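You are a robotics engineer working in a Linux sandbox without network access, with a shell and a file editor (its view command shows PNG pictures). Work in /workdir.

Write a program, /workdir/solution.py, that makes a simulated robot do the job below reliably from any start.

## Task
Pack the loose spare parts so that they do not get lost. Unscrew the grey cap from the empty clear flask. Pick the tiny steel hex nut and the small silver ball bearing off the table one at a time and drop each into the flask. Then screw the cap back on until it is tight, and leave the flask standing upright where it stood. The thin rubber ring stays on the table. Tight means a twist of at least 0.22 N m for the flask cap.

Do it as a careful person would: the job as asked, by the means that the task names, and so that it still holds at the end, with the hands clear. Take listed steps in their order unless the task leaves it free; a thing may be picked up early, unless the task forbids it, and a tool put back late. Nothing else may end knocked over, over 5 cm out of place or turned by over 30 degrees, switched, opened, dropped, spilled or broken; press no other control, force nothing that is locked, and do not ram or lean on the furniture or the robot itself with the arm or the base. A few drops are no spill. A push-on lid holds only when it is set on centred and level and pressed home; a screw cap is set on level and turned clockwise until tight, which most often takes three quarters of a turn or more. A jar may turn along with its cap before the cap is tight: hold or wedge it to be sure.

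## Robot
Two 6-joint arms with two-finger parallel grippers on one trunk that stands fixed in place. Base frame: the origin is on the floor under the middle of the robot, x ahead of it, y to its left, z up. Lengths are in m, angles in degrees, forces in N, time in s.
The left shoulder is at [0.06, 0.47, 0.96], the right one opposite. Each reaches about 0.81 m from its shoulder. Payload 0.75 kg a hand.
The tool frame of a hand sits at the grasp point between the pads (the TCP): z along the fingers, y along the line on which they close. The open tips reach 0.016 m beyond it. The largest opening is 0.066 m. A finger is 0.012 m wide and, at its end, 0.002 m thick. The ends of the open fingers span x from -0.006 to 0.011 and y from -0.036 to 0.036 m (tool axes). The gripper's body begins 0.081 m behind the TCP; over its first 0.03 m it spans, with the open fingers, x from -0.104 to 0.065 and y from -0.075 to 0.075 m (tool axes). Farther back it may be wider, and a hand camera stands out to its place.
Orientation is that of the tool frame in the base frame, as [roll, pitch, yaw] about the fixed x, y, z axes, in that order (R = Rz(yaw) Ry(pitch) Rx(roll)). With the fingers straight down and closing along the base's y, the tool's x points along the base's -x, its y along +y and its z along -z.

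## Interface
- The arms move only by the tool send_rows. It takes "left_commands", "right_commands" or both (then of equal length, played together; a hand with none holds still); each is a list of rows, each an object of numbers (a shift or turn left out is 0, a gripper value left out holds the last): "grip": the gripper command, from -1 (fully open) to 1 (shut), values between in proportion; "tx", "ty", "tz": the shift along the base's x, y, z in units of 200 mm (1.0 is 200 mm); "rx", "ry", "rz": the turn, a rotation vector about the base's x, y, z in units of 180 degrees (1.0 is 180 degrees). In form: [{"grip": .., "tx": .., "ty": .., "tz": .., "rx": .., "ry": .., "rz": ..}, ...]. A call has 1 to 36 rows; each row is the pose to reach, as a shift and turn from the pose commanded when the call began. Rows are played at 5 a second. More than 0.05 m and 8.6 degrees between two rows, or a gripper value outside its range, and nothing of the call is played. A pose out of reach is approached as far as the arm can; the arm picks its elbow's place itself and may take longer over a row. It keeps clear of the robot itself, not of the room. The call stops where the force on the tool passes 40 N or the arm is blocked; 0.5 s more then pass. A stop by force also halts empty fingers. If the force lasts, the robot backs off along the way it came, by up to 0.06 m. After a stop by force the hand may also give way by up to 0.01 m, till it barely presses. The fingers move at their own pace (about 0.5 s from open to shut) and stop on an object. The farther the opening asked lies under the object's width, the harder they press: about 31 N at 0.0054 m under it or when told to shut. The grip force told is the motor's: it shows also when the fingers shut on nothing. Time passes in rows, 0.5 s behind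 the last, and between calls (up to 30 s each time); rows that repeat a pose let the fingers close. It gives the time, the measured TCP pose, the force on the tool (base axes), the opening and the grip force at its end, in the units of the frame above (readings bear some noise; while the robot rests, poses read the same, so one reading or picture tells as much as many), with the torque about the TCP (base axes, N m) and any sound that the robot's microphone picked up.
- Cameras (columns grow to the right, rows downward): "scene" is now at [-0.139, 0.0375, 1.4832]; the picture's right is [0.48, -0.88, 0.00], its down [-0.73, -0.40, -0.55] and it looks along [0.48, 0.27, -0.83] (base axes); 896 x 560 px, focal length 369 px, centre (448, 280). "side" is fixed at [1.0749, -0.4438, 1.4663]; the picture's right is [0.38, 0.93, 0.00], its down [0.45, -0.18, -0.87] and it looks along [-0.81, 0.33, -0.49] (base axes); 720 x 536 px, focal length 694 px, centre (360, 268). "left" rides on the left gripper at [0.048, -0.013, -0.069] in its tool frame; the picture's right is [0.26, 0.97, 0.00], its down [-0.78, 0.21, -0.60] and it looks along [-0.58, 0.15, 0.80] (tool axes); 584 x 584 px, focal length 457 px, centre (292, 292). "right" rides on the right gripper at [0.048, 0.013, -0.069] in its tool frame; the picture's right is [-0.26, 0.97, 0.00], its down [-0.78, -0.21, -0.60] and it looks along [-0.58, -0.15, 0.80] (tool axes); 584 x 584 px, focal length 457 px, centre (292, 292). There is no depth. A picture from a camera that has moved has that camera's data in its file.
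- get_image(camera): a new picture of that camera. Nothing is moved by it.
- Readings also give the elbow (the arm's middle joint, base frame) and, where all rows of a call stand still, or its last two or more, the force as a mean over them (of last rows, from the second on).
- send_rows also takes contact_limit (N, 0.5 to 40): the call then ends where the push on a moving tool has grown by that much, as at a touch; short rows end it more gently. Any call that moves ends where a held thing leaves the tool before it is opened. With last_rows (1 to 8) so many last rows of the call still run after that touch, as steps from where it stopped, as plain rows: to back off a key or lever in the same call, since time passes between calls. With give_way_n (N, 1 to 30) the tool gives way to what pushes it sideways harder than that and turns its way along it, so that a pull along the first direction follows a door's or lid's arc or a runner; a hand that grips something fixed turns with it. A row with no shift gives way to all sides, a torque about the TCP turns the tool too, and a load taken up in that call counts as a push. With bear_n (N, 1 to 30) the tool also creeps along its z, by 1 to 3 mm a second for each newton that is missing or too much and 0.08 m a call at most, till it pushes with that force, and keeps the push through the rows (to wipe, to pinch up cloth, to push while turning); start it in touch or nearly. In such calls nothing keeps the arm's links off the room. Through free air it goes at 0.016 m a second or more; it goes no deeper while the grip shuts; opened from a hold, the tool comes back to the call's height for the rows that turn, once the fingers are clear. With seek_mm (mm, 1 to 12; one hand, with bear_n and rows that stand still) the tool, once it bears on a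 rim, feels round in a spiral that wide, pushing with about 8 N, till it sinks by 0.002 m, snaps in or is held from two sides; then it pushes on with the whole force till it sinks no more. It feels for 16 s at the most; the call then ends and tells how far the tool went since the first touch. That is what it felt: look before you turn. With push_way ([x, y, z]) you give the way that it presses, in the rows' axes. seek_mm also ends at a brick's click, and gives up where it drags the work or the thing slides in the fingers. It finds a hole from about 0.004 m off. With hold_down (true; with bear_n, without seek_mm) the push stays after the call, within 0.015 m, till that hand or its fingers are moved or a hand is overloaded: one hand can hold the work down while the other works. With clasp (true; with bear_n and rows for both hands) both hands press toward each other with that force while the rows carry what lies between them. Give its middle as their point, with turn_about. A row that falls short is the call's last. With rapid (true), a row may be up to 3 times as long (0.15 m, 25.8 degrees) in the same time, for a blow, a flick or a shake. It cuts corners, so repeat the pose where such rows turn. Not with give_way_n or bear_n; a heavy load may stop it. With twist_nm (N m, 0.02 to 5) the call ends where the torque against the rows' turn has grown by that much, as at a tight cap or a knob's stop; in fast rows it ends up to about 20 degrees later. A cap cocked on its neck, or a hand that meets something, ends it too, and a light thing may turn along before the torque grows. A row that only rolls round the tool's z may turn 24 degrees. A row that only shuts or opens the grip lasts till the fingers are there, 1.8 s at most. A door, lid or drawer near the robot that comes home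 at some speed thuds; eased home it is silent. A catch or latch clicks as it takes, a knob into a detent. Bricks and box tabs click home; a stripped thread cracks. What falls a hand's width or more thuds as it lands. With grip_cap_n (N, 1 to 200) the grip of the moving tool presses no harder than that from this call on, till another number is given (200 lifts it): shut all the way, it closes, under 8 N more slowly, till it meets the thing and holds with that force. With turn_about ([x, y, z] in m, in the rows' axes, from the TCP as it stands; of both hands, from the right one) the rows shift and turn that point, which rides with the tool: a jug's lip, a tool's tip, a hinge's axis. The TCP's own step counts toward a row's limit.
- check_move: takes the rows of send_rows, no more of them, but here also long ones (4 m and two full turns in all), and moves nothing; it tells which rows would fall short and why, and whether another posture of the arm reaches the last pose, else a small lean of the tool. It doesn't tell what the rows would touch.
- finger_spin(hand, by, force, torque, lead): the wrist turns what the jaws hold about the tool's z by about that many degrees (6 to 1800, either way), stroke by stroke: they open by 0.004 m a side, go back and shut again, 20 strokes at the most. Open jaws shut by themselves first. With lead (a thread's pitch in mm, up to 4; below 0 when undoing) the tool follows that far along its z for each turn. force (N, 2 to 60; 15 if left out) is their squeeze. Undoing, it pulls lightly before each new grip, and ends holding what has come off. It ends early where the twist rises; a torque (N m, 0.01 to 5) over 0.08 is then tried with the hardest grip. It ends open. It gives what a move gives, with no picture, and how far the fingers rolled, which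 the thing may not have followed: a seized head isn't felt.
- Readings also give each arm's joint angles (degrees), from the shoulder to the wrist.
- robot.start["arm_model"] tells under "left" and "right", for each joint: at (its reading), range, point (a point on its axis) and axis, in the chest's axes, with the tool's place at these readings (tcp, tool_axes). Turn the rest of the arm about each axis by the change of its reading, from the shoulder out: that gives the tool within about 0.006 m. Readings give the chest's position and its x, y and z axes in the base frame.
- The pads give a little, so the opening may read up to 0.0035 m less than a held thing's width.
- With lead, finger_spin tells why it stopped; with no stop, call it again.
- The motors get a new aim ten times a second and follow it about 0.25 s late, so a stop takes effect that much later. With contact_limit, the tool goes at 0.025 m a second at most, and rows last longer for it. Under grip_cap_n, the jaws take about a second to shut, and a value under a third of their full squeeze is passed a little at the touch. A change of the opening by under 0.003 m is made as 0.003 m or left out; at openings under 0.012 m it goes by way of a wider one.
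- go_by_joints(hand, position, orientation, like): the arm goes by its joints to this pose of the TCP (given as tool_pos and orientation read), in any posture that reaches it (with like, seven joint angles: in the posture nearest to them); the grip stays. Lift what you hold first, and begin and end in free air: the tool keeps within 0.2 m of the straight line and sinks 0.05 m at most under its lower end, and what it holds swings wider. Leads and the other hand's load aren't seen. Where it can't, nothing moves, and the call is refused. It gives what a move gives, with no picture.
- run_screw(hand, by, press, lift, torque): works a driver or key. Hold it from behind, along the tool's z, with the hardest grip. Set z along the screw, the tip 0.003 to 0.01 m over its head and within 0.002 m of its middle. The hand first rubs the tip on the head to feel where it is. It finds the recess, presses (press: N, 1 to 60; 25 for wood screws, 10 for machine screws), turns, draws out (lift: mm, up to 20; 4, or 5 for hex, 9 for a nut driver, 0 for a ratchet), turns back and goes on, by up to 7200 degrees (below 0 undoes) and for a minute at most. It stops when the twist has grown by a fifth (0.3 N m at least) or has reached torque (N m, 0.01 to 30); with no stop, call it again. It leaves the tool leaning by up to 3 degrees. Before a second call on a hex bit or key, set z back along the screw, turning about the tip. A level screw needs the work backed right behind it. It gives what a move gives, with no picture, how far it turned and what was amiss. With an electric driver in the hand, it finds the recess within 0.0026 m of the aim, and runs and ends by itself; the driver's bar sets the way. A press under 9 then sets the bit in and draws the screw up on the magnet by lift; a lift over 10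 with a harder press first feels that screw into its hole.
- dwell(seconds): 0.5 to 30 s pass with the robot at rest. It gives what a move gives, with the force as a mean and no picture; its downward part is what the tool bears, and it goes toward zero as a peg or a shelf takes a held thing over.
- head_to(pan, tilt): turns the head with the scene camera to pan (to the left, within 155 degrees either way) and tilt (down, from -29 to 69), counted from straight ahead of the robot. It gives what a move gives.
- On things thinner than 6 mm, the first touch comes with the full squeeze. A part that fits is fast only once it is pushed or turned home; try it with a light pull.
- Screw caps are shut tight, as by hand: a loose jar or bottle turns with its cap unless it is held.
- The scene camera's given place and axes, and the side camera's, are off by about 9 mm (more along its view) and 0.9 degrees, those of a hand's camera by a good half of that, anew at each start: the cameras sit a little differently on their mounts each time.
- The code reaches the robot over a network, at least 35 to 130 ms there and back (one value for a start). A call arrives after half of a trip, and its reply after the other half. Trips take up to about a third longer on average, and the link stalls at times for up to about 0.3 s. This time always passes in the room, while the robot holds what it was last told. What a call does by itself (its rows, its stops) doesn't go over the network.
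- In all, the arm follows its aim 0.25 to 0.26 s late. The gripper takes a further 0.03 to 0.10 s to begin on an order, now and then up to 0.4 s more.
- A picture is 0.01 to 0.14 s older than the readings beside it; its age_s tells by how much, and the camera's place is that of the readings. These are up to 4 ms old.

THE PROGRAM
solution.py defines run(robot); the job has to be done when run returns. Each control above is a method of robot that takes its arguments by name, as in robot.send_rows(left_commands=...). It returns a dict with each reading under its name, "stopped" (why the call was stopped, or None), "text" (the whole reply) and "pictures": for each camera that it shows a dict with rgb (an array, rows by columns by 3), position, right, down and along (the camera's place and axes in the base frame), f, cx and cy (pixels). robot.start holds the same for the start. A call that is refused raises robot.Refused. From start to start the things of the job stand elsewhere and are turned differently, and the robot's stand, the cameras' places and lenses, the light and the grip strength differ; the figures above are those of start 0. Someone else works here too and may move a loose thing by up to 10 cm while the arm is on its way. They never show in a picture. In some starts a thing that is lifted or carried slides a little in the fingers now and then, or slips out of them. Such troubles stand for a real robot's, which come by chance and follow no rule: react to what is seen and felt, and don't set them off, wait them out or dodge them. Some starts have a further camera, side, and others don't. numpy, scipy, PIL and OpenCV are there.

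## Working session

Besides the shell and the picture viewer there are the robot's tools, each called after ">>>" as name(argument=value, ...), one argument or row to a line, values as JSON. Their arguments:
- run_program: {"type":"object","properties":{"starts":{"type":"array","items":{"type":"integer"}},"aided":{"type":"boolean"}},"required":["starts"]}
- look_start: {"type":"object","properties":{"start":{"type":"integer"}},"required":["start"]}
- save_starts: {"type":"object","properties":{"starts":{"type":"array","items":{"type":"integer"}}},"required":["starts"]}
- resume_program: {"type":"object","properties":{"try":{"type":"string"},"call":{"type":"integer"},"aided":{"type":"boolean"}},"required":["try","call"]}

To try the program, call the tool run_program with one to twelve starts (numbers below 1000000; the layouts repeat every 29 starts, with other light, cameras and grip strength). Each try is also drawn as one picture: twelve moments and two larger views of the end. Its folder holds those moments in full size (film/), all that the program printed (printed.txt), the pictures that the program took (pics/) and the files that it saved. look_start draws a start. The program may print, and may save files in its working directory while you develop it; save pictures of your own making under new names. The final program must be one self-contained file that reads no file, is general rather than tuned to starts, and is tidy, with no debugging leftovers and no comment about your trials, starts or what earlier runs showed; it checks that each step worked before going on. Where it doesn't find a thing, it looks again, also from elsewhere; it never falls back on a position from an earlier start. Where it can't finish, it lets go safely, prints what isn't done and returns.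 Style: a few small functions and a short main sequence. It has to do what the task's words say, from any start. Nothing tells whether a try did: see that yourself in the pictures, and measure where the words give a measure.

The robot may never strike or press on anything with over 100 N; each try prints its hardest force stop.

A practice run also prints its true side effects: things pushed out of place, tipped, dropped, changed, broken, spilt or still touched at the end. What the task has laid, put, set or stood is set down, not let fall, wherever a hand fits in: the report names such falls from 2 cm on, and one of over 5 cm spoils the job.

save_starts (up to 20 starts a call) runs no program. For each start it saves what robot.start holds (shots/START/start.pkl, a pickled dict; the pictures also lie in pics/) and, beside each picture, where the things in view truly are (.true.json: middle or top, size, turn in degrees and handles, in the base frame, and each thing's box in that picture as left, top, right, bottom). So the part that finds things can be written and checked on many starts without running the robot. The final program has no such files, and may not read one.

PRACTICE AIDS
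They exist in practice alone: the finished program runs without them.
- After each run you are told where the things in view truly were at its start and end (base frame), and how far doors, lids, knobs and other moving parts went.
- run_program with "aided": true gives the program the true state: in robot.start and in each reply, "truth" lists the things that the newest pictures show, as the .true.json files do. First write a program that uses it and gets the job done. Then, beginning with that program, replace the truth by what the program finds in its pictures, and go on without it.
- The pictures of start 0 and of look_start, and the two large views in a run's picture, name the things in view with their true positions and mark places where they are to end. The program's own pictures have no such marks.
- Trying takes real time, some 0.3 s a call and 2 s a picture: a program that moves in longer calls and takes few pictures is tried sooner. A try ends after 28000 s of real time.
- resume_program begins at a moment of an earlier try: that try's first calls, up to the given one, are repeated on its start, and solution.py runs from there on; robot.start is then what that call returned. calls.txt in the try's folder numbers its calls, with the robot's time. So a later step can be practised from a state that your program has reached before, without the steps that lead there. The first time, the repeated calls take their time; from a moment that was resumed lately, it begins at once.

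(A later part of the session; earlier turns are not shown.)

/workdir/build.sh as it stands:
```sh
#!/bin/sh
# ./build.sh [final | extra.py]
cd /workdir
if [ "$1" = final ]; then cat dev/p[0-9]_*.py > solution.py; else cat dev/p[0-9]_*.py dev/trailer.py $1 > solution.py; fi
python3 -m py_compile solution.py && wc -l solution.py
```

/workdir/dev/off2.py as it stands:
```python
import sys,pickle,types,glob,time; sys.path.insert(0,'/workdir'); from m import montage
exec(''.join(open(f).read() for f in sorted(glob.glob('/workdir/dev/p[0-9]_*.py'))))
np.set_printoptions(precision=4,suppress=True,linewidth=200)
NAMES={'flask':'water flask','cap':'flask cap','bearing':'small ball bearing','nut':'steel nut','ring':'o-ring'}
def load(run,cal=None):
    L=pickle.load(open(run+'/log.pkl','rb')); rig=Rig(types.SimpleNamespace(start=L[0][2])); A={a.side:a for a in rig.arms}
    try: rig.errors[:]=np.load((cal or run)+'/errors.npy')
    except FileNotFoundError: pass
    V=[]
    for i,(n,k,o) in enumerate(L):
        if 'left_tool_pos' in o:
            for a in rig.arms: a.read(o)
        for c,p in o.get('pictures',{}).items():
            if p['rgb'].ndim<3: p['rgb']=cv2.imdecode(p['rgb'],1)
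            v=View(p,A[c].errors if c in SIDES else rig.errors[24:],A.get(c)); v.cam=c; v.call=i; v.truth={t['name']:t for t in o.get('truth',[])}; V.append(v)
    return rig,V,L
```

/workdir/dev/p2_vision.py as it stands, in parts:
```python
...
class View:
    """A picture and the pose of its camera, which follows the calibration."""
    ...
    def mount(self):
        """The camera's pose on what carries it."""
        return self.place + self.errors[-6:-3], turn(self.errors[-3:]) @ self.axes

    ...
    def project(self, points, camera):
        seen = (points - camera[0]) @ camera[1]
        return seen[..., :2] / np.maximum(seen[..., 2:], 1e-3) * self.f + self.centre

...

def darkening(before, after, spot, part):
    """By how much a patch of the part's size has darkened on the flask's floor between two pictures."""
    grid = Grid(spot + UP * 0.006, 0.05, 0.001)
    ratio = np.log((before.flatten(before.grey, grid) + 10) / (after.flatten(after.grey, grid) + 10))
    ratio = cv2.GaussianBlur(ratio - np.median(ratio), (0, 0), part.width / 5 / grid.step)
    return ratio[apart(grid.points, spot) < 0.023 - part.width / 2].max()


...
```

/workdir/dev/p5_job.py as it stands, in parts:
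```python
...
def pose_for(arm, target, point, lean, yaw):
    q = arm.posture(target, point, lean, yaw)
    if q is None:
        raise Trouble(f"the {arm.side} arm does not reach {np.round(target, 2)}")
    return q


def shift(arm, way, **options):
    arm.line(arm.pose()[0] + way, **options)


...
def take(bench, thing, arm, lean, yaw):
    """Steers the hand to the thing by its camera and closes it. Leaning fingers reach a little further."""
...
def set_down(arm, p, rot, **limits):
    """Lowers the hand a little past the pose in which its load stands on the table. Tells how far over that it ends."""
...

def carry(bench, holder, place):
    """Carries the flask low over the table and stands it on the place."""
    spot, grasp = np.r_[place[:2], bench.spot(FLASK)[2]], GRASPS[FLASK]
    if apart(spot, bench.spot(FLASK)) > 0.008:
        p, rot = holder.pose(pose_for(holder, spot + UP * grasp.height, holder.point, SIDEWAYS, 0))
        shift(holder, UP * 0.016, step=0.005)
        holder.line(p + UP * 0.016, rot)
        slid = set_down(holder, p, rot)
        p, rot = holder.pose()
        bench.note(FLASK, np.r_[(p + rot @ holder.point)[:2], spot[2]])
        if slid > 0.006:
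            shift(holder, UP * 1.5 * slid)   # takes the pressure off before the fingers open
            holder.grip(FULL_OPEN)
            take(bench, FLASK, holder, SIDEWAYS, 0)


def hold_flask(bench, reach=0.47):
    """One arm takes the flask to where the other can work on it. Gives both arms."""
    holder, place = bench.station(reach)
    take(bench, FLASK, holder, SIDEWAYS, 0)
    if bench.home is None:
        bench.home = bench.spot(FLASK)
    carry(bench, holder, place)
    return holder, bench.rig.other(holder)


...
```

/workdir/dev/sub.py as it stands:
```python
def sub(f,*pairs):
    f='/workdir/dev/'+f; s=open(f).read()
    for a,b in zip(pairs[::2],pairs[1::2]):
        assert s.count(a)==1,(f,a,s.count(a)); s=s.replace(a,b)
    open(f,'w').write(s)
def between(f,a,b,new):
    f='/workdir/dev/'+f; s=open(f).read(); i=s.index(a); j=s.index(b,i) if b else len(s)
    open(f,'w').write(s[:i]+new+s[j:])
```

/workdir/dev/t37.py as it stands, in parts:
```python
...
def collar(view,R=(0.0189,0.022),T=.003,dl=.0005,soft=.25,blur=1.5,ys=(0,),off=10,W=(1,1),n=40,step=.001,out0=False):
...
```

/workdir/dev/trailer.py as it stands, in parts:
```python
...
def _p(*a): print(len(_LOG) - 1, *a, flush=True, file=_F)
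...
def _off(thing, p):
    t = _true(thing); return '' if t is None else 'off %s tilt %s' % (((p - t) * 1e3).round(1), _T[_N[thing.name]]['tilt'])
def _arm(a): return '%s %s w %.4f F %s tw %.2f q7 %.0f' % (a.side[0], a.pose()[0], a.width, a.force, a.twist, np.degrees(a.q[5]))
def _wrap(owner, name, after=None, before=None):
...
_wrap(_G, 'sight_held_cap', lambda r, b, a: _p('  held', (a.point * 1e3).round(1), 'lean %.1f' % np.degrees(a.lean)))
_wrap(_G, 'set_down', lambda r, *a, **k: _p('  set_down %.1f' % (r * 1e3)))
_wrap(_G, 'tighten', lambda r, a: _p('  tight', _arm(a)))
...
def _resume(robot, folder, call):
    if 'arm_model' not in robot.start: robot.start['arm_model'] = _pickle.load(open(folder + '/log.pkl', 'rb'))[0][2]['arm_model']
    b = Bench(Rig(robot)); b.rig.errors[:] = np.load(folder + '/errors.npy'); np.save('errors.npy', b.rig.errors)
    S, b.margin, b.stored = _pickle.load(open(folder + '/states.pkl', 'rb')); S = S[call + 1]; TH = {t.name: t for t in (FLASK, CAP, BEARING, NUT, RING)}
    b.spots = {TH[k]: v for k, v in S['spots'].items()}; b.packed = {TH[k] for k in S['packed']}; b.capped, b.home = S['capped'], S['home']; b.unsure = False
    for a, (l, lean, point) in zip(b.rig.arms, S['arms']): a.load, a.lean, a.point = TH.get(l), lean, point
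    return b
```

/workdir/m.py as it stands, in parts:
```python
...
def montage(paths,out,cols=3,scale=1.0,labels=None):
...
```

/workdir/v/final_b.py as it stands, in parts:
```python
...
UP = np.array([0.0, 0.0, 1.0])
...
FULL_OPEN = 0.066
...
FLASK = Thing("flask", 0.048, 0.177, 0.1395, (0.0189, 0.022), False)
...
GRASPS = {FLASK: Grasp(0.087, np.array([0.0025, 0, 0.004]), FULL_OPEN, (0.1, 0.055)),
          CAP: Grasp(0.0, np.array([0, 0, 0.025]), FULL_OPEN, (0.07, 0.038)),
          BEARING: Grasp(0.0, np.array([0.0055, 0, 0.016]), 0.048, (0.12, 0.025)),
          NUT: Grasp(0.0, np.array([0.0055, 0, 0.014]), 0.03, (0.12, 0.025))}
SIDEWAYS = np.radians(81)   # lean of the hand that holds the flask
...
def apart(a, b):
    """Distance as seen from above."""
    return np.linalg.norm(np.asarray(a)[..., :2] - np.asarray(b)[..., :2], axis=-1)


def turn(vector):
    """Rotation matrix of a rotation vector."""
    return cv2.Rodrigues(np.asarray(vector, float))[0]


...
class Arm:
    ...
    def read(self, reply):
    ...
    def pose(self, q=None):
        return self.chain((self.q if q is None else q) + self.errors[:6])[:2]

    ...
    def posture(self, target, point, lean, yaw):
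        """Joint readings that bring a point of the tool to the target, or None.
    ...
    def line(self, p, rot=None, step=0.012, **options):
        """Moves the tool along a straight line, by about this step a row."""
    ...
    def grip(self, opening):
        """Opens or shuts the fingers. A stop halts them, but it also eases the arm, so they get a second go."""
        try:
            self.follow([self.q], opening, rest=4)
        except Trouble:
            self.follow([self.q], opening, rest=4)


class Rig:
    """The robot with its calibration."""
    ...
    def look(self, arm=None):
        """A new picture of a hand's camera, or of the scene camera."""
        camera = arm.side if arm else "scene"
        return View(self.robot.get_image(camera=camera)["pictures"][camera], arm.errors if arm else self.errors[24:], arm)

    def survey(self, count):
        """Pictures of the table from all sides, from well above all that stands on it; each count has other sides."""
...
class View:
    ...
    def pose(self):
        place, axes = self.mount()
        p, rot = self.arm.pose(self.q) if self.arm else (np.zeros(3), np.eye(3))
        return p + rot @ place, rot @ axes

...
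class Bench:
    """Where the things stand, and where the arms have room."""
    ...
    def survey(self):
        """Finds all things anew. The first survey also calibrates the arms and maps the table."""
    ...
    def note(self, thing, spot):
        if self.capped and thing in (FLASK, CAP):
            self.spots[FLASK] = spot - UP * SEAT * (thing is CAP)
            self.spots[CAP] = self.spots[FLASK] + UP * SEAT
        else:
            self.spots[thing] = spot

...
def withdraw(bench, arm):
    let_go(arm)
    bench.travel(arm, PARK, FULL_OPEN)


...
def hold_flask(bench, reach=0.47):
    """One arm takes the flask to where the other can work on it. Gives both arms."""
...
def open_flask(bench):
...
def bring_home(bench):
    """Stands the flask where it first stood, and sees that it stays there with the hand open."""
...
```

```bash
cd /workdir && python3 - <<'E'
exec(open('dev/sub.py').read())
sub('p2_vision.py' if __import__('os').path.exists('dev/p2_vision.py') else '', '''def darkening(before''', '''def collar(view):
    """The lean that levels the held flask, and its foot in the tool's frame, from its dark collar as seen from below."""
    light = np.log(cv2.GaussianBlur(np.float32(view.grey), (0, 0), 1.2) + 10)
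    middles = np.float32(np.mgrid[-60:-10, -1:2, -32:16].reshape(3, -1).T / 1000)
    angles, camera, fits = np.linspace(0, 2 * np.pi, 40, endpoint=False), [np.float32(part) for part in view.mount()], []
    for lean in np.radians(np.arange(50, 111, 2.5)):
        axes, score = turn([0, np.pi - lean, 0]), 0
        circle = np.float32(np.c_[np.cos(angles), np.sin(angles), 0 * angles] @ axes)
        for radius, weight in zip(FLASK.rings, (-1, 2)):
            within, beyond = (cv2.remap(light, np.float32(view.project(middles[:, None] + circle * r, camera)), None,
                                        cv2.INTER_LINEAR, borderMode=cv2.BORDER_REPLICATE)
                              for r in (radius - 0.0004, radius + 0.0004))
            score += weight * np.tanh(4 * (beyond - within)).mean(axis=1)
        fits.append((score.max(), lean, middles[score.argmax()] - axes[2] * FLASK.level))
    return max(fits, key=lambda fit: fit[0])[1:]


def darkening(before''')
E
cat > dev/t40.py <<'E'
exec(open('dev/off2.py').read())
from multiprocessing import Pool
cv2.setNumThreads(1)
D=pickle.load(open('held.pkl','rb'))
def mk(d):
    v=View.__new__(View); v.rgb=d['rgb']; v.grey=cv2.cvtColor(v.rgb,cv2.COLOR_RGB2GRAY); v.f=d['f']; v.centre=d['centre']; v.mount=lambda:d['mount']; return v
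def one(k):
    d=D[k]; lean,foot=collar(mk(d)); z=np.nan if d['p'] is None else (d['p']+d['rot']@foot)[2]-.8
    return np.degrees(d['lean']),np.degrees(lean-d['lean']),z*1e3
with Pool(2) as p: E=np.array(p.map(one,range(len(D))))
e=E[:,1]; print('err',np.percentile(e,[0,2,10,50,90,98,100]).round(1),[(int(k),int(E[k,0]),int(e[k])) for k in np.flatnonzero(abs(e)>5)],'foot z',np.nanpercentile(E[:,2],[0,10,50,90,100]).round(1),e[-3:])
E
time OMP_NUM_THREADS=1 OPENBLAS_NUM_THREADS=1 python3 dev/t40.py
```

```text
err [-4.1 -3.3 -2.1  0.2  2.1  5.7 17.2] [(114, 98, 6), (118, 59, 7), (119, 70, 17)] foot z [-5.4 -2.9 -1.3  1.2  4.1] [1.5 4.5 0. ]
real	1m22.246s
user	1m52.535s
sys	0m46.575s
```

```bash
cd /workdir && cat > dev/t41.py <<'E'
exec(open('dev/t40.py').read().split('def one')[0])
ims=[];lab=[]
for k in 114,118,119:
    d=D[k]; v=mk(d); lean,foot=collar(v); axes=turn([0,np.pi-lean,0]); m=foot+axes[2]*FLASK.level; a=np.linspace(0,2*np.pi,40)
    im=v.rgb[...,::-1].copy()
    for r in FLASK.rings:
        for px in v.project(m+r*np.c_[np.cos(a),np.sin(a),0*a]@axes,v.mount()): cv2.circle(im,tuple(np.int32(px).tolist()),1,(0,255,0),-1)
    ims.append(im[200:,80:540]); lab.append('%d %.0f %.0f'%(k,np.degrees(d['lean']),np.degrees(lean)))
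montage(ims,'held.png',3,1,lab)
E
python3 dev/t41.py
```

```text
(no output)
```

View /workdir/held.png

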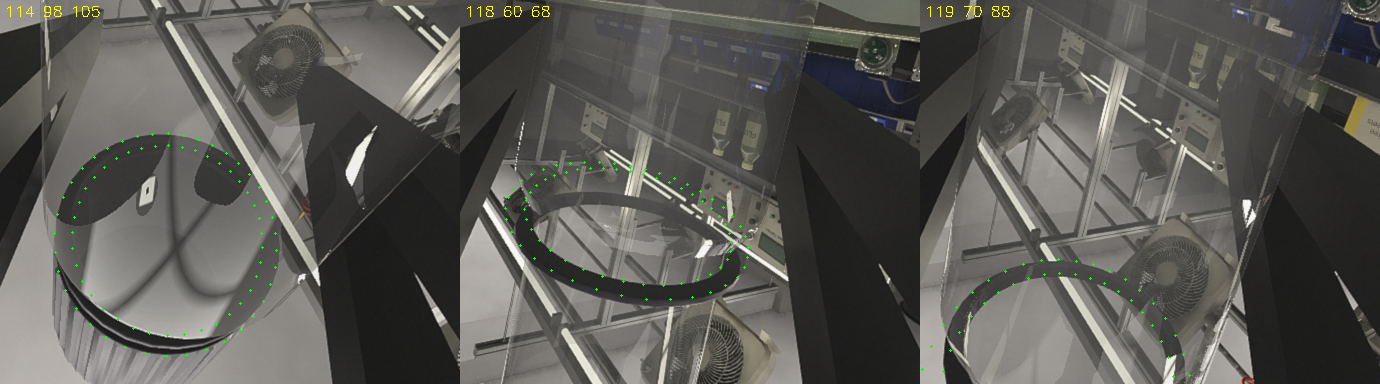

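```bash
cd /workdir && python3 - <<'E'
exec(open('dev/sub.py').read())
between('p5_job.py','def carry(bench','def hold_flask','''def stand(holder, spot):
    """Moves the flask low over the table onto the spot. Tells if it met the table early, as after a slide in the fingers."""
    p, rot = holder.pose(pose_for(holder, spot + UP * GRASPS[FLASK].height, holder.point, holder.lean, 0))
    shift(holder, UP * 0.016, step=0.005)
    holder.line(p + UP * 0.016, rot)
    early = set_down(holder, p, rot)
    if early > 0.003:
        shift(holder, UP * 1.5 * early)   # takes the pressure off
    return early > 0.003


def set_upright(bench, holder, spot):
    """Turns the hand till the flask, which may have swung in the fingers, stands upright on the spot."""
    for _ in range(3):
        lean, foot = collar(bench.rig.look(holder))
        if abs(lean - holder.lean) < 0.09:
            return
        holder.point = foot + turn([0, np.pi - lean, 0])[2] * GRASPS[FLASK].height
        holder.lean = np.clip(lean, *np.radians([55, 95]))
        stand(holder, spot)


def carry(bench, holder, place):
    """Stands the flask on the place, and takes it anew if it has slid on the way."""
    spot = np.r_[place[:2], bench.spot(FLASK)[2]]
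    if apart(spot, bench.spot(FLASK)) > 0.008:
        slid = stand(holder, spot)
        if slid:
            set_upright(bench, holder, spot)
        p, rot = holder.pose()
        bench.note(FLASK, np.r_[(p + rot @ holder.point)[:2], spot[2]])
        if slid:
            holder.grip(FULL_OPEN)
            take(bench, FLASK, holder, SIDEWAYS, 0)


''')
s=open('dev/trailer.py').read()
s=s.replace("_wrap(_G, 'set_down'","_wrap(_G, 'collar', lambda r, v: _p('  collar lean %.1f' % np.degrees(r[0]), (r[1] * 1e3).round(1), 'hand %.1f' % np.degrees(np.arccos(-v.arm.pose()[1][2, 2])), _off(FLASK, v.arm.pose()[0] + v.arm.pose()[1] @ r[1])))\n_wrap(_G, 'set_down'")
open('dev/trailer.py','w').write(s)
E
cat dev/x4.py; cat runs/041_start5827/log.txt | tail -32 | cut -c1-140; ls runs/041_start5827 runs/04[2-7]_start5827 -d
```

```text
def _MAIN(robot):
    s = robot.start
    print({k: s[k] for k in ('time', 'left_tool_pos', 'left_orientation', 'left_wrist_force', 'left_wrist_torque', 'left_grip_width', 'left_grasp_force', 'stopped') if k in s})
    o = robot.get_image(camera='scene'); o2 = robot.get_image(camera='left')
    for t in o.get('truth', []):
        if 'flask' in t['name']: print(t['name'], t['centre'], t['foot_top_z'], 'tilt', t['tilt'])
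166   pin r cap [ 0.3538 -0.1132  0.9406] 0.77 off [ 5.8  0.8 -3.4] tilt 0
167   line [0.6 0.4 1.9] r [ 0.3544 -0.1128  1.0055] w 0.0660 F [3.  3.3 7. ] tw -0.01 q7 -161
168   pin r cap [ 0.3539 -0.1132  0.9409] 0.78 off [ 5.9  0.8 -3.1] tilt 0
168   settle [0.5 0.4 1.5]
169   line [1.2 2.5 1. ] r [ 0.3552 -0.1106  0.9669] w 0.0660 F [1.7 3.9 6.6] tw 0.00 q7 -161
173   settle [-0.5 -0.8 -1.1]
174   grip 0.047 r [ 0.3539 -0.1139  0.9651] w 0.0468 F [-9.4 -8.5 -1.4] tw 0.03 q7 -161
175   grip 0.041 r [ 0.3542 -0.1132  0.9651] w 0.0425 F [-11.4 -11.8   0. ] tw 0.01 q7 -161
176   grip 0.000 r [ 0.3547 -0.1129  0.965 ] w 0.0420 F [1.9 2.7 5.7] tw -0.08 q7 -161
177   line [0.4 0.3 3.1] r [ 0.3551 -0.1126  0.9652] w 0.0420 F [ 7.6 10.1 15.6] tw -0.09 q7 -161
178   roll False r [ 0.3547 -0.1127  0.9644] w 0.0420 F [2.6 4.5 9.7] tw -0.13 q7 -110
179   roll False r [ 0.3546 -0.113   0.9638] w 0.0420 F [3.1 3.6 9. ] tw -0.08 q7 -58
180   roll False r [ 0.3547 -0.1126  0.9633] w 0.0420 F [ 3.9  4.5 10.7] tw -0.07 q7 -7
181   roll False r [ 0.3545 -0.1129  0.9627] w 0.0420 F [1.6 1.8 7.6] tw -0.13 q7 45
182   roll False r [ 0.3544 -0.113   0.9621] w 0.0420 F [-0.5 -1.   4.8] tw -0.37 q7 95
183   roll False r [ 0.3545 -0.113   0.9619] w 0.0420 F [3.4 3.6 7.5] tw -0.39 q7 98
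184   roll False r [ 0.3545 -0.113   0.9619] w 0.0420 F [-0.8  0.2  5.7] tw -0.45 q7 101
185   roll False r [ 0.3545 -0.113   0.9619] w 0.0420 F [4.1 5.  7.5] tw -0.47 q7 103
185   tight r [ 0.3545 -0.113   0.9619] w 0.0420 F [4.1 5.  7.5] tw -0.47 q7 103
185 ==withdraw right
186   grip 0.066 r [ 0.3546 -0.113   0.9617] w 0.0660 F [3.3 3.9 2. ] tw 0.03 q7 103
187   line [ 0.4 -1.   0.1] r [ 0.3552 -0.1139  1.0018] w 0.0660 F [-1.1 -1.6 -9.2] tw -0.03 q7 105
188 ==bring_home
188 ==carry left 
189   line [-0.4  0.8 -2.7] l [ 0.3566 -0.1158  0.9024] w 0.0430 F [  9.4 -16.6 -13.5] tw 0.06 q7 0
190   line [-1.6 -0.5  0.5] l [ 0.3482 -0.0581  0.9084] w 0.0430 F [  9.5 -15.7 -11.5] tw 0.03 q7 2
191   line [1.  1.4 2.2] l [ 0.3508 -0.0563  0.8911] w 0.0430 F [-5.4 11.2  5.9] tw 0.02 q7 1
191   set_down -0.8
192   grip 0.066 l [ 0.351 -0.057  0.892] w 0.0660 F [-5.1  8.8  6.2] tw -0.03 q7 1
193   line [ 1.4 -0.2  2.9] l [ 0.3235 -0.0053  0.9039] w 0.0660 F [  6.9 -12.   -9.7] tw 0.02 q7 1
194   pin l flask [ 0.3462 -0.0511  0.7989] 0.43 off [ 4.2  2.9 -1.1] tilt 0
195 end; sim time 381.5 cpu 35
runs/041_start5827
runs/042_start5827
runs/043_start5827
runs/044_start5827
runs/045_start5827
runs/046_start5827
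runs/047_start5827
```

```bash
cd /workdir && for r in 042 043 044 045 046 047; do echo $r; head -c 600 runs/${r}_start5827/printed.txt; head -2 runs/${r}_start5827/calls.txt; done 2>&1 | cut -c1-330; cat > dev/x7.py <<'E'

def _MAIN(robot):
    b = _resume(robot, '/workdir/runs/041_start5827', 188)
    h = b.rig.arms[0]; b.rig.look(); _p(_arm(h), h.load, h.lean, h.point, _T.get('water flask'))
    bring_home(b)
    b.rig.look(); _p(_T['water flask'], b.home)
E
./build.sh dev/x7.py
```

```text
042
{'time': 364.1, 'left_tool_pos': [0.3639, -0.1095, 0.8901], 'left_orientation': [-165.6, 80.4, 133.3], 'left_wrist_force': [1.1, -1.1, 0.2], 'left_wrist_torque': [0.13, 0.06, -0.02], 'left_grip_width': 0.0432, 'left_grasp_force': 29.1, 'stopped': None}
water flask [0.348, -0.114, 0.887] [0.8, 0.975] tilt 1
flask cap [0.348, -0.115, 0.96] [0.941, 0.978] tilt 1
1 1.6 s send_rows
2 4.1 s send_rows
043
{'time': 368.1, 'left_tool_pos': [0.3582, -0.0485, 0.9159], 'left_orientation': [-162.7, 80.6, 138.7], 'left_wrist_force': [8.8, -14.4, -3.6], 'left_wrist_torque': [0.33, 0.15, -0.09], 'left_grip_width': 0.041, 'left_grasp_force': 28.6, 'stopped': None}
water flask [0.34, -0.049, 0.888] [0.797, 0.98] tilt 16
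flask cap [0.33, -0.031, 0.958] [0.933, 0.983] tilt 16
1 1.6 s send_rows
2 4.1 s send_rows
044
{'time': 370.3, 'left_tool_pos': [0.3598, -0.052, 0.9162], 'left_orientation': [-159.9, 83.3, 141.1], 'left_wrist_force': [-4.9, 10.4, 13.8], 'left_wrist_torque': [0.52, 0.18, -0.1], 'left_grip_width': 0.041, 'left_grasp_force': 28.6, 'stopped': None}
water flask [0.341, -0.052, 0.888] [0.797, 0.98] tilt 15
flask cap [0.332, -0.036, 0.958] [0.934, 0.983] tilt 15
1 1.6 s send_rows
2 4.1 s send_rows
045
{'time': 372.6, 'left_tool_pos': [0.3607, -0.0533, 0.916], 'left_orientation': [-156.8, 83.6, 144.5], 'left_wrist_force': [-5.7, 12.9, 26.6], 'left_wrist_torque': [0.1, -0.04, -0.06], 'left_grip_width': 0.041, 'left_grasp_force': 28.5, 'stopped': None}
water flask [0.342, -0.053, 0.888] [0.797, 0.98] tilt 14
flask cap [0.333, -0.038, 0.959] [0.935, 0.983] tilt 14
1 1.6 s send_rows
2 4.1 s send_rows
046
{'time': 374.2, 'left_tool_pos': [0.3567, -0.0499, 0.9153], 'left_orientation': [-164.7, 79.4, 136.6], 'left_wrist_force': [5.6, -7.0, -6.1], 'left_wrist_torque': [-0.4, -0.35, -0.06], 'left_grip_width': 0.041, 'left_grasp_force': 28.3, 'stopped': None}
water flask [0.338, -0.049, 0.888] [0.797, 0.98] tilt 16
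flask cap [0.328, -0.032, 0.958] [0.933, 0.983] tilt 16
1 1.6 s send_rows
2 4.1 s send_rows
047
{'time': 376.0, 'left_tool_pos': [0.3563, -0.0501, 0.9168], 'left_orientation': [-164.3, 79.5, 137.0], 'left_wrist_force': [4.7, -5.8, -10.7], 'left_wrist_torque': [-0.38, -0.27, -0.04], 'left_grip_width': 0.066, 'left_grasp_force': 0.1, 'stopped': None}
water flask [0.334, -0.04, 0.887] [0.796, 0.978] tilt 23
flask cap [0.32, -0.016, 0.954] [0.926, 0.981] tilt 23
1 1.6 s send_rows
2 4.1 s send_rows
1100 solution.py
```

>>> resume_program(
  try="runs/040_start5827",
  call=189,
  aided=true,
)

```text
start 5827: the program ran to its end; ended at 416 s after 27 calls; force stops 0; side effects: none; picture: runs/050_start5827/film.png
truly, at the start (base frame, m): water flask middle [0.345, -0.059, 0.887], turned -75.0 degrees; small ball bearing middle [0.298, 0.024, 0.804], turned 138.0 degrees; steel nut middle [0.455, -0.206, 0.802], turned -42.0 degrees; flask cap middle [0.345, -0.059, 0.959], turned -75.0 degrees
truly, at the end (base frame, m): water flask middle [0.349, -0.064, 0.887], turned -72.0 degrees; small ball bearing middle [0.347, -0.057, 0.823], turned 92.0 degrees; flask cap middle [0.349, -0.064, 0.96], turned -41.0 degrees
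```

```bash
cd /workdir && cat runs/050_start5827/printed.txt; cut -c1-230 runs/050_start5827/log.txt
```

```text
1 l [ 0.3508 -0.0546  0.9144] w 0.0410 F [  8.8 -14.4  -3.6] tw 0.06 q7 1 Thing(name='flask', width=0.048, height=0.177, level=0.1395, rings=(0.0189, 0.022), alone=False) 1.413716694115407 [ 0.0054 -0.     -0.0023] {'name': 'water
1 ==bring_home
1 ==carry left 
2   line [ 0.3 -0.2  7. ] l [ 0.351  -0.0547  0.9373] w 0.0410 F [  6.9 -12.  -12.2] tw 0.00 q7 1
3   line [-0.8 -0.2  7.9] l [ 0.349  -0.0578  0.9158] w 0.0410 F [-6.7 13.3  6.1] tw 0.06 q7 1
4   line [ 2.1 -4.9 25.9] l [ 0.3519 -0.0625  0.9148] w 0.0410 F [-5.   9.5 16.2] tw 0.04 q7 1
5   line [ 2.1 -5.2 25. ] l [ 0.3519 -0.0628  0.9139] w 0.0410 F [-3.5  3.7 23.1] tw 0.01 q7 1
5   set_down 22.0
6   line [ -4.    6.9 -34.9] l [ 0.3479 -0.0559  0.9119] w 0.0408 F [  7.8 -12.1  -9. ] tw 0.03 q7 1
7   collar lean 60.0 [103.8  -1.   39.8] hand 79.8 off [ 19.7 -24.7   6.7] tilt 19
8   line [ -2.8   4.8 -16.9] l [ 0.3451 -0.0511  0.9111] w 0.0408 F [  7.2 -12.2 -12.9] tw 0.08 q7 2
9   line [-3.1  5.4 -7.5] l [ 0.3545 -0.0643  0.9182] w 0.0408 F [ -0.3   1.5 -12.6] tw 0.06 q7 4
10   line [ 0.8 -0.1  1.7] l [ 0.3584 -0.0698  0.9084] w 0.0408 F [-7.7 10.5  3.2] tw -0.09 q7 4
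10   set_down -1.3
11   collar lean 57.5 [100.7  -1.   44. ] hand 60.0 off [ 6.3 -2.7  0.3] tilt 5
12   grip 0.066 l [ 0.3584 -0.0705  0.9085] w 0.0660 F [-7.6 11.2  2. ] tw -0.07 q7 6
14   pin l flask [ 0.356  -0.0635  0.798 ] 0.41 off [ 7.   0.5 -2. ] tilt 0
15   line [-1.1  0.4  1.2] l [ 0.3287 -0.016   0.8979] w 0.0660 F [-5.9 13.   5.2] tw 0.10 q7 1
16   pin l flask [ 0.3535 -0.0601  0.7986] 0.48 off [ 4.5  3.9 -1.4] tilt 0
17   settle [ 0.3 -0.9 -1. ]
18   line [-0.  -0.9  1.4] l [ 0.3536 -0.0613  0.89  ] w 0.0660 F [-7.6 12.9  6.2] tw -0.04 q7 1
19   grip 0.051 l [ 0.3541 -0.0615  0.89  ] w 0.0509 F [-6.1  8.7  6.2] tw -0.00 q7 1
20   STOP stopped in row 3 (left hand): the held thing left the tool; the commanded pose is now the measured one
20 !! TROUBLE the left arm was stopped in row 3 (left hand): the held thing left the tool; the commanded pose is now the measured one
21   grip 0.045 l [ 0.3548 -0.0615  0.89  ] w 0.0446 F [ 1.5 -2.8  1.8] tw -0.02 q7 1
22   grip 0.000 l [ 0.3548 -0.0615  0.89  ] w 0.0446 F [ 2.1 -1.9  0.2] tw -0.02 q7 1
23   grip 0.066 l [ 0.3547 -0.0614  0.8899] w 0.0658 F [ 1.5 -0.4  0.4] tw 0.00 q7 1
24   line [-0.9  1.2 -3.9] l [ 0.3252 -0.0082  0.8953] w 0.0658 F [  6.9 -12.4  -9.9] tw 0.05 q7 1
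25   pin l flask [ 0.3531 -0.0599  0.7985] 0.48 off [ 4.1  4.1 -1.5] tilt 0
27 {'name': 'water flask', 'centre': [0.349, -0.064, 0.887], 'size': [0.048, 0.048, 0.174], 'yaw': -72.0, 'tilt': 0, 'foot_top_z': [0.8, 0.974]} [ 0.3483 -0.0549  0.798 ]
27 end; sim time 415.4 cpu 4
```

```bash
cd /workdir && cat > dev/x8.py <<'E'

def _MAIN(robot):
    b = Bench(Rig(robot)); b.survey(); rng = np.random.default_rng(int(abs(b.spot(FLASK)[0]) * 1e4))
    def tilt(tag):
        b.rig.look(); t = _T['water flask']; _p('TILT', tag, t['tilt'], t['centre']); return t['tilt']
    for phase in 0, 1:
        h, w = hold_flask(b); station = b.spot(FLASK)
        for k, lean in enumerate((rng.uniform(62, 70), rng.uniform(92, 97), rng.uniform(74, 88))):
            f = b.spot(FLASK); point = h.point
            h.grip(FULL_OPEN); height = rng.uniform(0.102, 0.112); deep = rng.uniform(-0.01, 0.004)
            q = h.posture(f + UP * height, np.array([0.0025, 0, deep]), np.radians(lean), 0)
            if q is None: _p('NOIK', lean, apart(f, h.shoulder)); h.grip(0); continue
            h.line(*h.pose(q), step=0.005); h.grip(0.051); h.grip(0.045); h.grip(0)
            shift(h, UP * 0.012); h.line(*h.pose(pose_for(h, f + UP * (height + 0.012), np.array([0.0025, 0, deep]), SIDEWAYS, 0)), step=0.005)
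            _p('SET lean %.0f h %.3f deep %.3f' % (lean, height, deep)); tilt('before')
            goal = b.home if k % 2 == 0 else station
            if apart(goal, f) < 0.02: goal = f + [0.03, 0, 0]
            carry(b, h, goal)
            if tilt('after') > 5: return
        withdraw(b, h)
        if phase == 0: open_flask(b)
E
./build.sh dev/x8.py
```

```text
1115 solution.py
```

>>> run_program(
  starts=[5827,5814,303,707,2918,5805,5810,5821],
  aided=true,
)

```text
start 5827: the program ran to its end; ended at 238 s after 138 calls; force stops 1, the hardest at 40 N; side effects: water flask is still touched; picture: runs/051_start5827/film.png
truly, at the start (base frame, m): water flask middle [0.345, -0.059, 0.887], turned -75.0 degrees; small ball bearing middle [0.298, 0.024, 0.804], turned 138.0 degrees; steel nut middle [0.455, -0.206, 0.802], turned -42.0 degrees; flask cap middle [0.345, -0.059, 0.959], turned -75.0 degrees
truly, at the end (base frame, m): water flask middle [0.347, -0.067, 0.888], turned -65.0 degrees; small ball bearing middle [0.298, 0.024, 0.804], turned 138.0 degrees; steel nut middle [0.455, -0.206, 0.802], turned -42.0 degrees; flask cap middle [0.346, -0.063, 0.96], turned -65.0 degrees; o-ring middle [0.58, -0.274, 0.801], turned -90.0 degrees
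Traceback (most recent call last):
  File "solution.py", line 1080, in run
    try: (_G.get('_MAIN') or _RUN)(_Log(robot))
         ~~~~~~~~~~~~~~~~~~~~~~~~~^^^^^^^^^^^^^
  File "solution.py", line 1112, in _MAIN
    carry(b, h, goal)
    ~~~~~^^^^^^^^^^^^
  File "solution.py", line 1054, in g
    r = f(*a, **k)
  File "solution.py", line 799, in carry
    slid = stand(holder, spot)
  File "solution.py", line 778, in stand
    early = set_down(holder, p, rot)
  File "solution.py", line 1054, in g
    r = f(*a, **k)
  File "solution.py", line 760, in set_down
    arm.line(p - UP * 0.003, rot, step=0.004, **limits)
    ~~~~~~~~^^^^^^^^^^^^^^^^^^^^^^^^^^^^^^^^^^^^^^^^^^^
  File "solution.py", line 1054, in g
    r = f(*a, **k)
  File "solution.py", line 217, in line
    return self.follow(path[1:], **options)
           ~~~~~~~~~~~^^^^^^^^^^^^^^^^^^^^^
  File "solution.py", line 201, in follow
    raise Trouble(f"the {self.side} arm was {stopped}")
<run_path>.Trouble: the left arm was stopped in row 11 (left hand): the force on the tool passed its limit at 40 N (the readings are from after the stop); the commanded pose is now the measured one

start 5814: the program ran to its end; ended at 474 s after 269 calls; force stops 1, the hardest at 40 N; side effects: water flask is still touched; picture: runs/051_start5814/film.png
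truly, at the start (base frame, m): water flask middle [0.411, 0.133, 0.887], turned -49.0 degrees; small ball bearing middle [0.463, 0.239, 0.804], turned 30.0 degrees; steel nut middle [0.501, -0.045, 0.802], turned -42.0 degrees; flask cap middle [0.411, 0.133, 0.959], turned -49.0 degrees
truly, at the end (base frame, m): water flask middle [0.406, 0.132, 0.889], turned -51.0 degrees; small ball bearing middle [0.463, 0.239, 0.804], turned 30.0 degrees; steel nut middle [0.501, -0.045, 0.802], turned -42.0 degrees; flask cap middle [0.364, 0.357, 0.818], turned 136.0 degrees; parts bin middle [0.805, 0.155, 0.863], turned -90.0 degrees
Traceback (most recent call last):
  File "solution.py", line 1080, in run
    try: (_G.get('_MAIN') or _RUN)(_Log(robot))
         ~~~~~~~~~~~~~~~~~~~~~~~~~^^^^^^^^^^^^^
  File "solution.py", line 1112, in _MAIN
    carry(b, h, goal)
    ~~~~~^^^^^^^^^^^^
  File "solution.py", line 1054, in g
    r = f(*a, **k)
  File "solution.py", line 799, in carry
    slid = stand(holder, spot)
  File "solution.py", line 778, in stand
    early = set_down(holder, p, rot)
  File "solution.py", line 1054, in g
    r = f(*a, **k)
  File "solution.py", line 760, in set_down
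    arm.line(p - UP * 0.003, rot, step=0.004, **limits)
    ~~~~~~~~^^^^^^^^^^^^^^^^^^^^^^^^^^^^^^^^^^^^^^^^^^^
  File "solution.py", line 1054, in g
    r = f(*a, **k)
  File "solution.py", line 217, in line
    return self.follow(path[1:], **options)
           ~~~~~~~~~~~^^^^^^^^^^^^^^^^^^^^^
  File "solution.py", line 201, in follow
    raise Trouble(f"the {self.side} arm was {stopped}")
<run_path>.Trouble: the right arm was stopped in row 7 (right hand): the force on the tool passed its limit at 40 N (the readings are from after the stop); the commanded pose is now the measured one

start 303: the program ran to its end; ended at 518 s after 282 calls; force stops 0; side effects: none; picture: runs/051_start303/film.png
truly, at the start (base frame, m): water flask middle [0.265, -0.089, 0.887], turned -106.0 degrees; small ball bearing middle [0.245, 0.017, 0.804], turned -169.0 degrees; steel nut middle [0.294, -0.206, 0.802], turned -83.0 degrees; flask cap middle [0.265, -0.089, 0.959], turned -106.0 degrees; o-ring middle [0.466, -0.3, 0.801], turned -90.0 degrees
truly, at the end (base frame, m): water flask middle [0.259, -0.081, 0.887], turned -113.0 degrees; small ball bearing middle [0.245, 0.017, 0.804], turned -169.0 degrees; steel nut middle [0.294, -0.206, 0.802], turned -83.0 degrees; o-ring middle [0.466, -0.3, 0.801], turned -90.0 degrees; flask cap middle [0.442, -0.222, 0.818], turned 63.0 degrees

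start 707: the program ran to its end; ended at 421 s after 232 calls; force stops 0; side effects: water flask tipped; water flask was pushed out of place; picture: runs/051_start707/film.png
truly, at the start (base frame, m): water flask middle [0.525, -0.066, 0.887], turned 142.0 degrees; small ball bearing middle [0.554, 0.082, 0.804], turned 49.0 degrees; steel nut middle [0.572, -0.169, 0.802], turned 156.0 degrees; flask cap middle [0.525, -0.066, 0.959], turned 142.0 degrees
truly, at the end (base frame, m): water flask middle [0.502, -0.023, 0.824], turned -147.0 degrees; small ball bearing middle [0.554, 0.082, 0.804], turned 49.0 degrees; flask cap middle [0.406, -0.291, 0.818], turned -97.0 degrees; o-ring middle [0.657, -0.3, 0.801], turned -90.0 degrees; parts bin middle [0.805, 0.155, 0.863], turned -90.0 degrees
Traceback (most recent call last):
  File "solution.py", line 1080, in run
    try: (_G.get('_MAIN') or _RUN)(_Log(robot))
         ~~~~~~~~~~~~~~~~~~~~~~~~~^^^^^^^^^^^^^
  File "solution.py", line 1112, in _MAIN
    carry(b, h, goal)
    ~~~~~^^^^^^^^^^^^
  File "solution.py", line 1054, in g
    r = f(*a, **k)
  File "solution.py", line 806, in carry
    take(bench, FLASK, holder, SIDEWAYS, 0)
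    ~~~~^^^^^^^^^^^^^^^^^^^^^^^^^^^^^^^^^^^
  File "solution.py", line 734, in take
    close_on(bench, arm, thing, lean)
    ~~~~~~~~^^^^^^^^^^^^^^^^^^^^^^^^^
  File "solution.py", line 709, in close_on
    check_hold(arm)
    ~~~~~~~~~~^^^^^
  File "solution.py", line 700, in check_hold
    raise Trouble(f"the {arm.load.name} is not in the {arm.side} hand")
<run_path>.Trouble: the flask is not in the left hand

start 2918: the program ran to its end; ended at 521 s after 283 calls; force stops 0; side effects: none; picture: runs/051_start2918/film.png
truly, at the start (base frame, m): water flask middle [0.301, 0.095, 0.887], turned 97.0 degrees; small ball bearing middle [0.371, 0.252, 0.804], turned -81.0 degrees; steel nut middle [0.555, -0.065, 0.802], turned -135.0 degrees; flask cap middle [0.301, 0.095, 0.959], turned 97.0 degrees
truly, at the end (base frame, m): water flask middle [0.3, 0.099, 0.887], turned 98.0 degrees; small ball bearing middle [0.371, 0.252, 0.804], turned -81.0 degrees; steel nut middle [0.555, -0.065, 0.802], turned -135.0 degrees; flask cap middle [0.488, 0.33, 0.818], turned -74.0 degrees

start 5805: the program ran to its end; ended at 457 s after 236 calls; force stops 0; side effects: water flask is still touched; picture: runs/051_start5805/film.png
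truly, at the start (base frame, m): water flask middle [0.604, -0.107, 0.887], turned -172.0 degrees; small ball bearing middle [0.512, 0.113, 0.804], turned -37.0 degrees; steel nut middle [0.659, -0.201, 0.802], turned 126.0 degrees; flask cap middle [0.604, -0.107, 0.959], turned -172.0 degrees
truly, at the end (base frame, m): water flask middle [0.571, -0.127, 0.887], turned -158.0 degrees; small ball bearing middle [0.512, 0.113, 0.804], turned -37.0 degrees; steel nut middle [0.659, -0.201, 0.802], turned 126.0 degrees; o-ring middle [0.677, -0.3, 0.801], turned -90.0 degrees; parts bin middle [0.855, 0.155, 0.863], turned -90.0 degrees; flask cap middle [0.448, 0.276, 0.818], turned 51.0 degrees
Traceback (most recent call last):
  File "solution.py", line 1080, in run
    try: (_G.get('_MAIN') or _RUN)(_Log(robot))
         ~~~~~~~~~~~~~~~~~~~~~~~~~^^^^^^^^^^^^^
  File "solution.py", line 1112, in _MAIN
    carry(b, h, goal)
    ~~~~~^^^^^^^^^^^^
  File "solution.py", line 1054, in g
    r = f(*a, **k)
  File "solution.py", line 806, in carry
    take(bench, FLASK, holder, SIDEWAYS, 0)
    ~~~~^^^^^^^^^^^^^^^^^^^^^^^^^^^^^^^^^^^
  File "solution.py", line 734, in take
    close_on(bench, arm, thing, lean)
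    ~~~~~~~~^^^^^^^^^^^^^^^^^^^^^^^^^
  File "solution.py", line 709, in close_on
    check_hold(arm)
    ~~~~~~~~~~^^^^^
  File "solution.py", line 700, in check_hold
    raise Trouble(f"the {arm.load.name} is not in the {arm.side} hand")
<run_path>.Trouble: the flask is not in the right hand

start 5810: the program ran to its end; ended at 514 s after 276 calls; force stops 0; side effects: none; picture: runs/051_start5810/film.png
truly, at the start (base frame, m): water flask middle [0.31, -0.063, 0.887], turned -122.0 degrees; small ball bearing middle [0.349, 0.003, 0.804], turned 69.0 degrees; steel nut middle [0.401, -0.087, 0.802], turned 178.0 degrees; flask cap middle [0.31, -0.063, 0.959], turned -122.0 degrees; o-ring middle [0.486, -0.3, 0.801], turned -90.0 degrees
truly, at the end (base frame, m): water flask middle [0.31, -0.065, 0.887], turned -132.0 degrees; small ball bearing middle [0.349, 0.003, 0.804], turned 69.0 degrees; steel nut middle [0.401, -0.087, 0.802], turned 178.0 degrees; flask cap middle [0.396, -0.309, 0.818], turned 1.0 degrees; o-ring middle [0.486, -0.3, 0.801], turned -90.0 degrees

start 5821: the program ran to its end; ended at 134 s after 69 calls; force stops 1, the hardest at 40 N; side effects: water flask is still touched; picture: runs/051_start5821/film.png
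truly, at the start (base frame, m): water flask middle [0.468, 0.218, 0.887], turned 92.0 degrees; small ball bearing middle [0.393, 0.247, 0.804], turned 93.0 degrees; steel nut middle [0.569, -0.063, 0.802], turned -114.0 degrees; flask cap middle [0.468, 0.218, 0.959], turned 92.0 degrees
truly, at the end (base frame, m): water flask middle [0.473, 0.214, 0.889], turned 91.0 degrees; small ball bearing middle [0.393, 0.247, 0.804], turned 93.0 degrees; steel nut middle [0.569, -0.063, 0.802], turned -114.0 degrees; flask cap middle [0.46, 0.224, 0.959], turned 91.0 degrees; o-ring middle [0.63, -0.071, 0.801], turned -90.0 degrees; parts bin middle [0.855, 0.205, 0.863], turned -90.0 degrees; blue screw tray middle [0.87, 0.4, 0.831], turned -90.0 degrees
Traceback (most recent call last):
  File "solution.py", line 1080, in run
    try: (_G.get('_MAIN') or _RUN)(_Log(robot))
         ~~~~~~~~~~~~~~~~~~~~~~~~~^^^^^^^^^^^^^
  File "solution.py", line 1112, in _MAIN
    carry(b, h, goal)
    ~~~~~^^^^^^^^^^^^
  File "solution.py", line 1054, in g
    r = f(*a, **k)
  File "solution.py", line 799, in carry
    slid = stand(holder, spot)
  File "solution.py", line 778, in stand
    early = set_down(holder, p, rot)
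  File "solution.py", line 1054, in g
    r = f(*a, **k)
  File "solution.py", line 760, in set_down
    arm.line(p - UP * 0.003, rot, step=0.004, **limits)
    ~~~~~~~~^^^^^^^^^^^^^^^^^^^^^^^^^^^^^^^^^^^^^^^^^^^
  File "solution.py", line 1054, in g
    r = f(*a, **k)
  File "solution.py", line 217, in line
    return self.follow(path[1:], **options)
           ~~~~~~~~~~~^^^^^^^^^^^^^^^^^^^^^
  File "solution.py", line 201, in follow
    raise Trouble(f"the {self.side} arm was {stopped}")
<run_path>.Trouble: the left arm was stopped in row 7 (left hand): the force on the tool passed its limit at 40 N (the readings are from after the stop); the commanded pose is now the measured one
```

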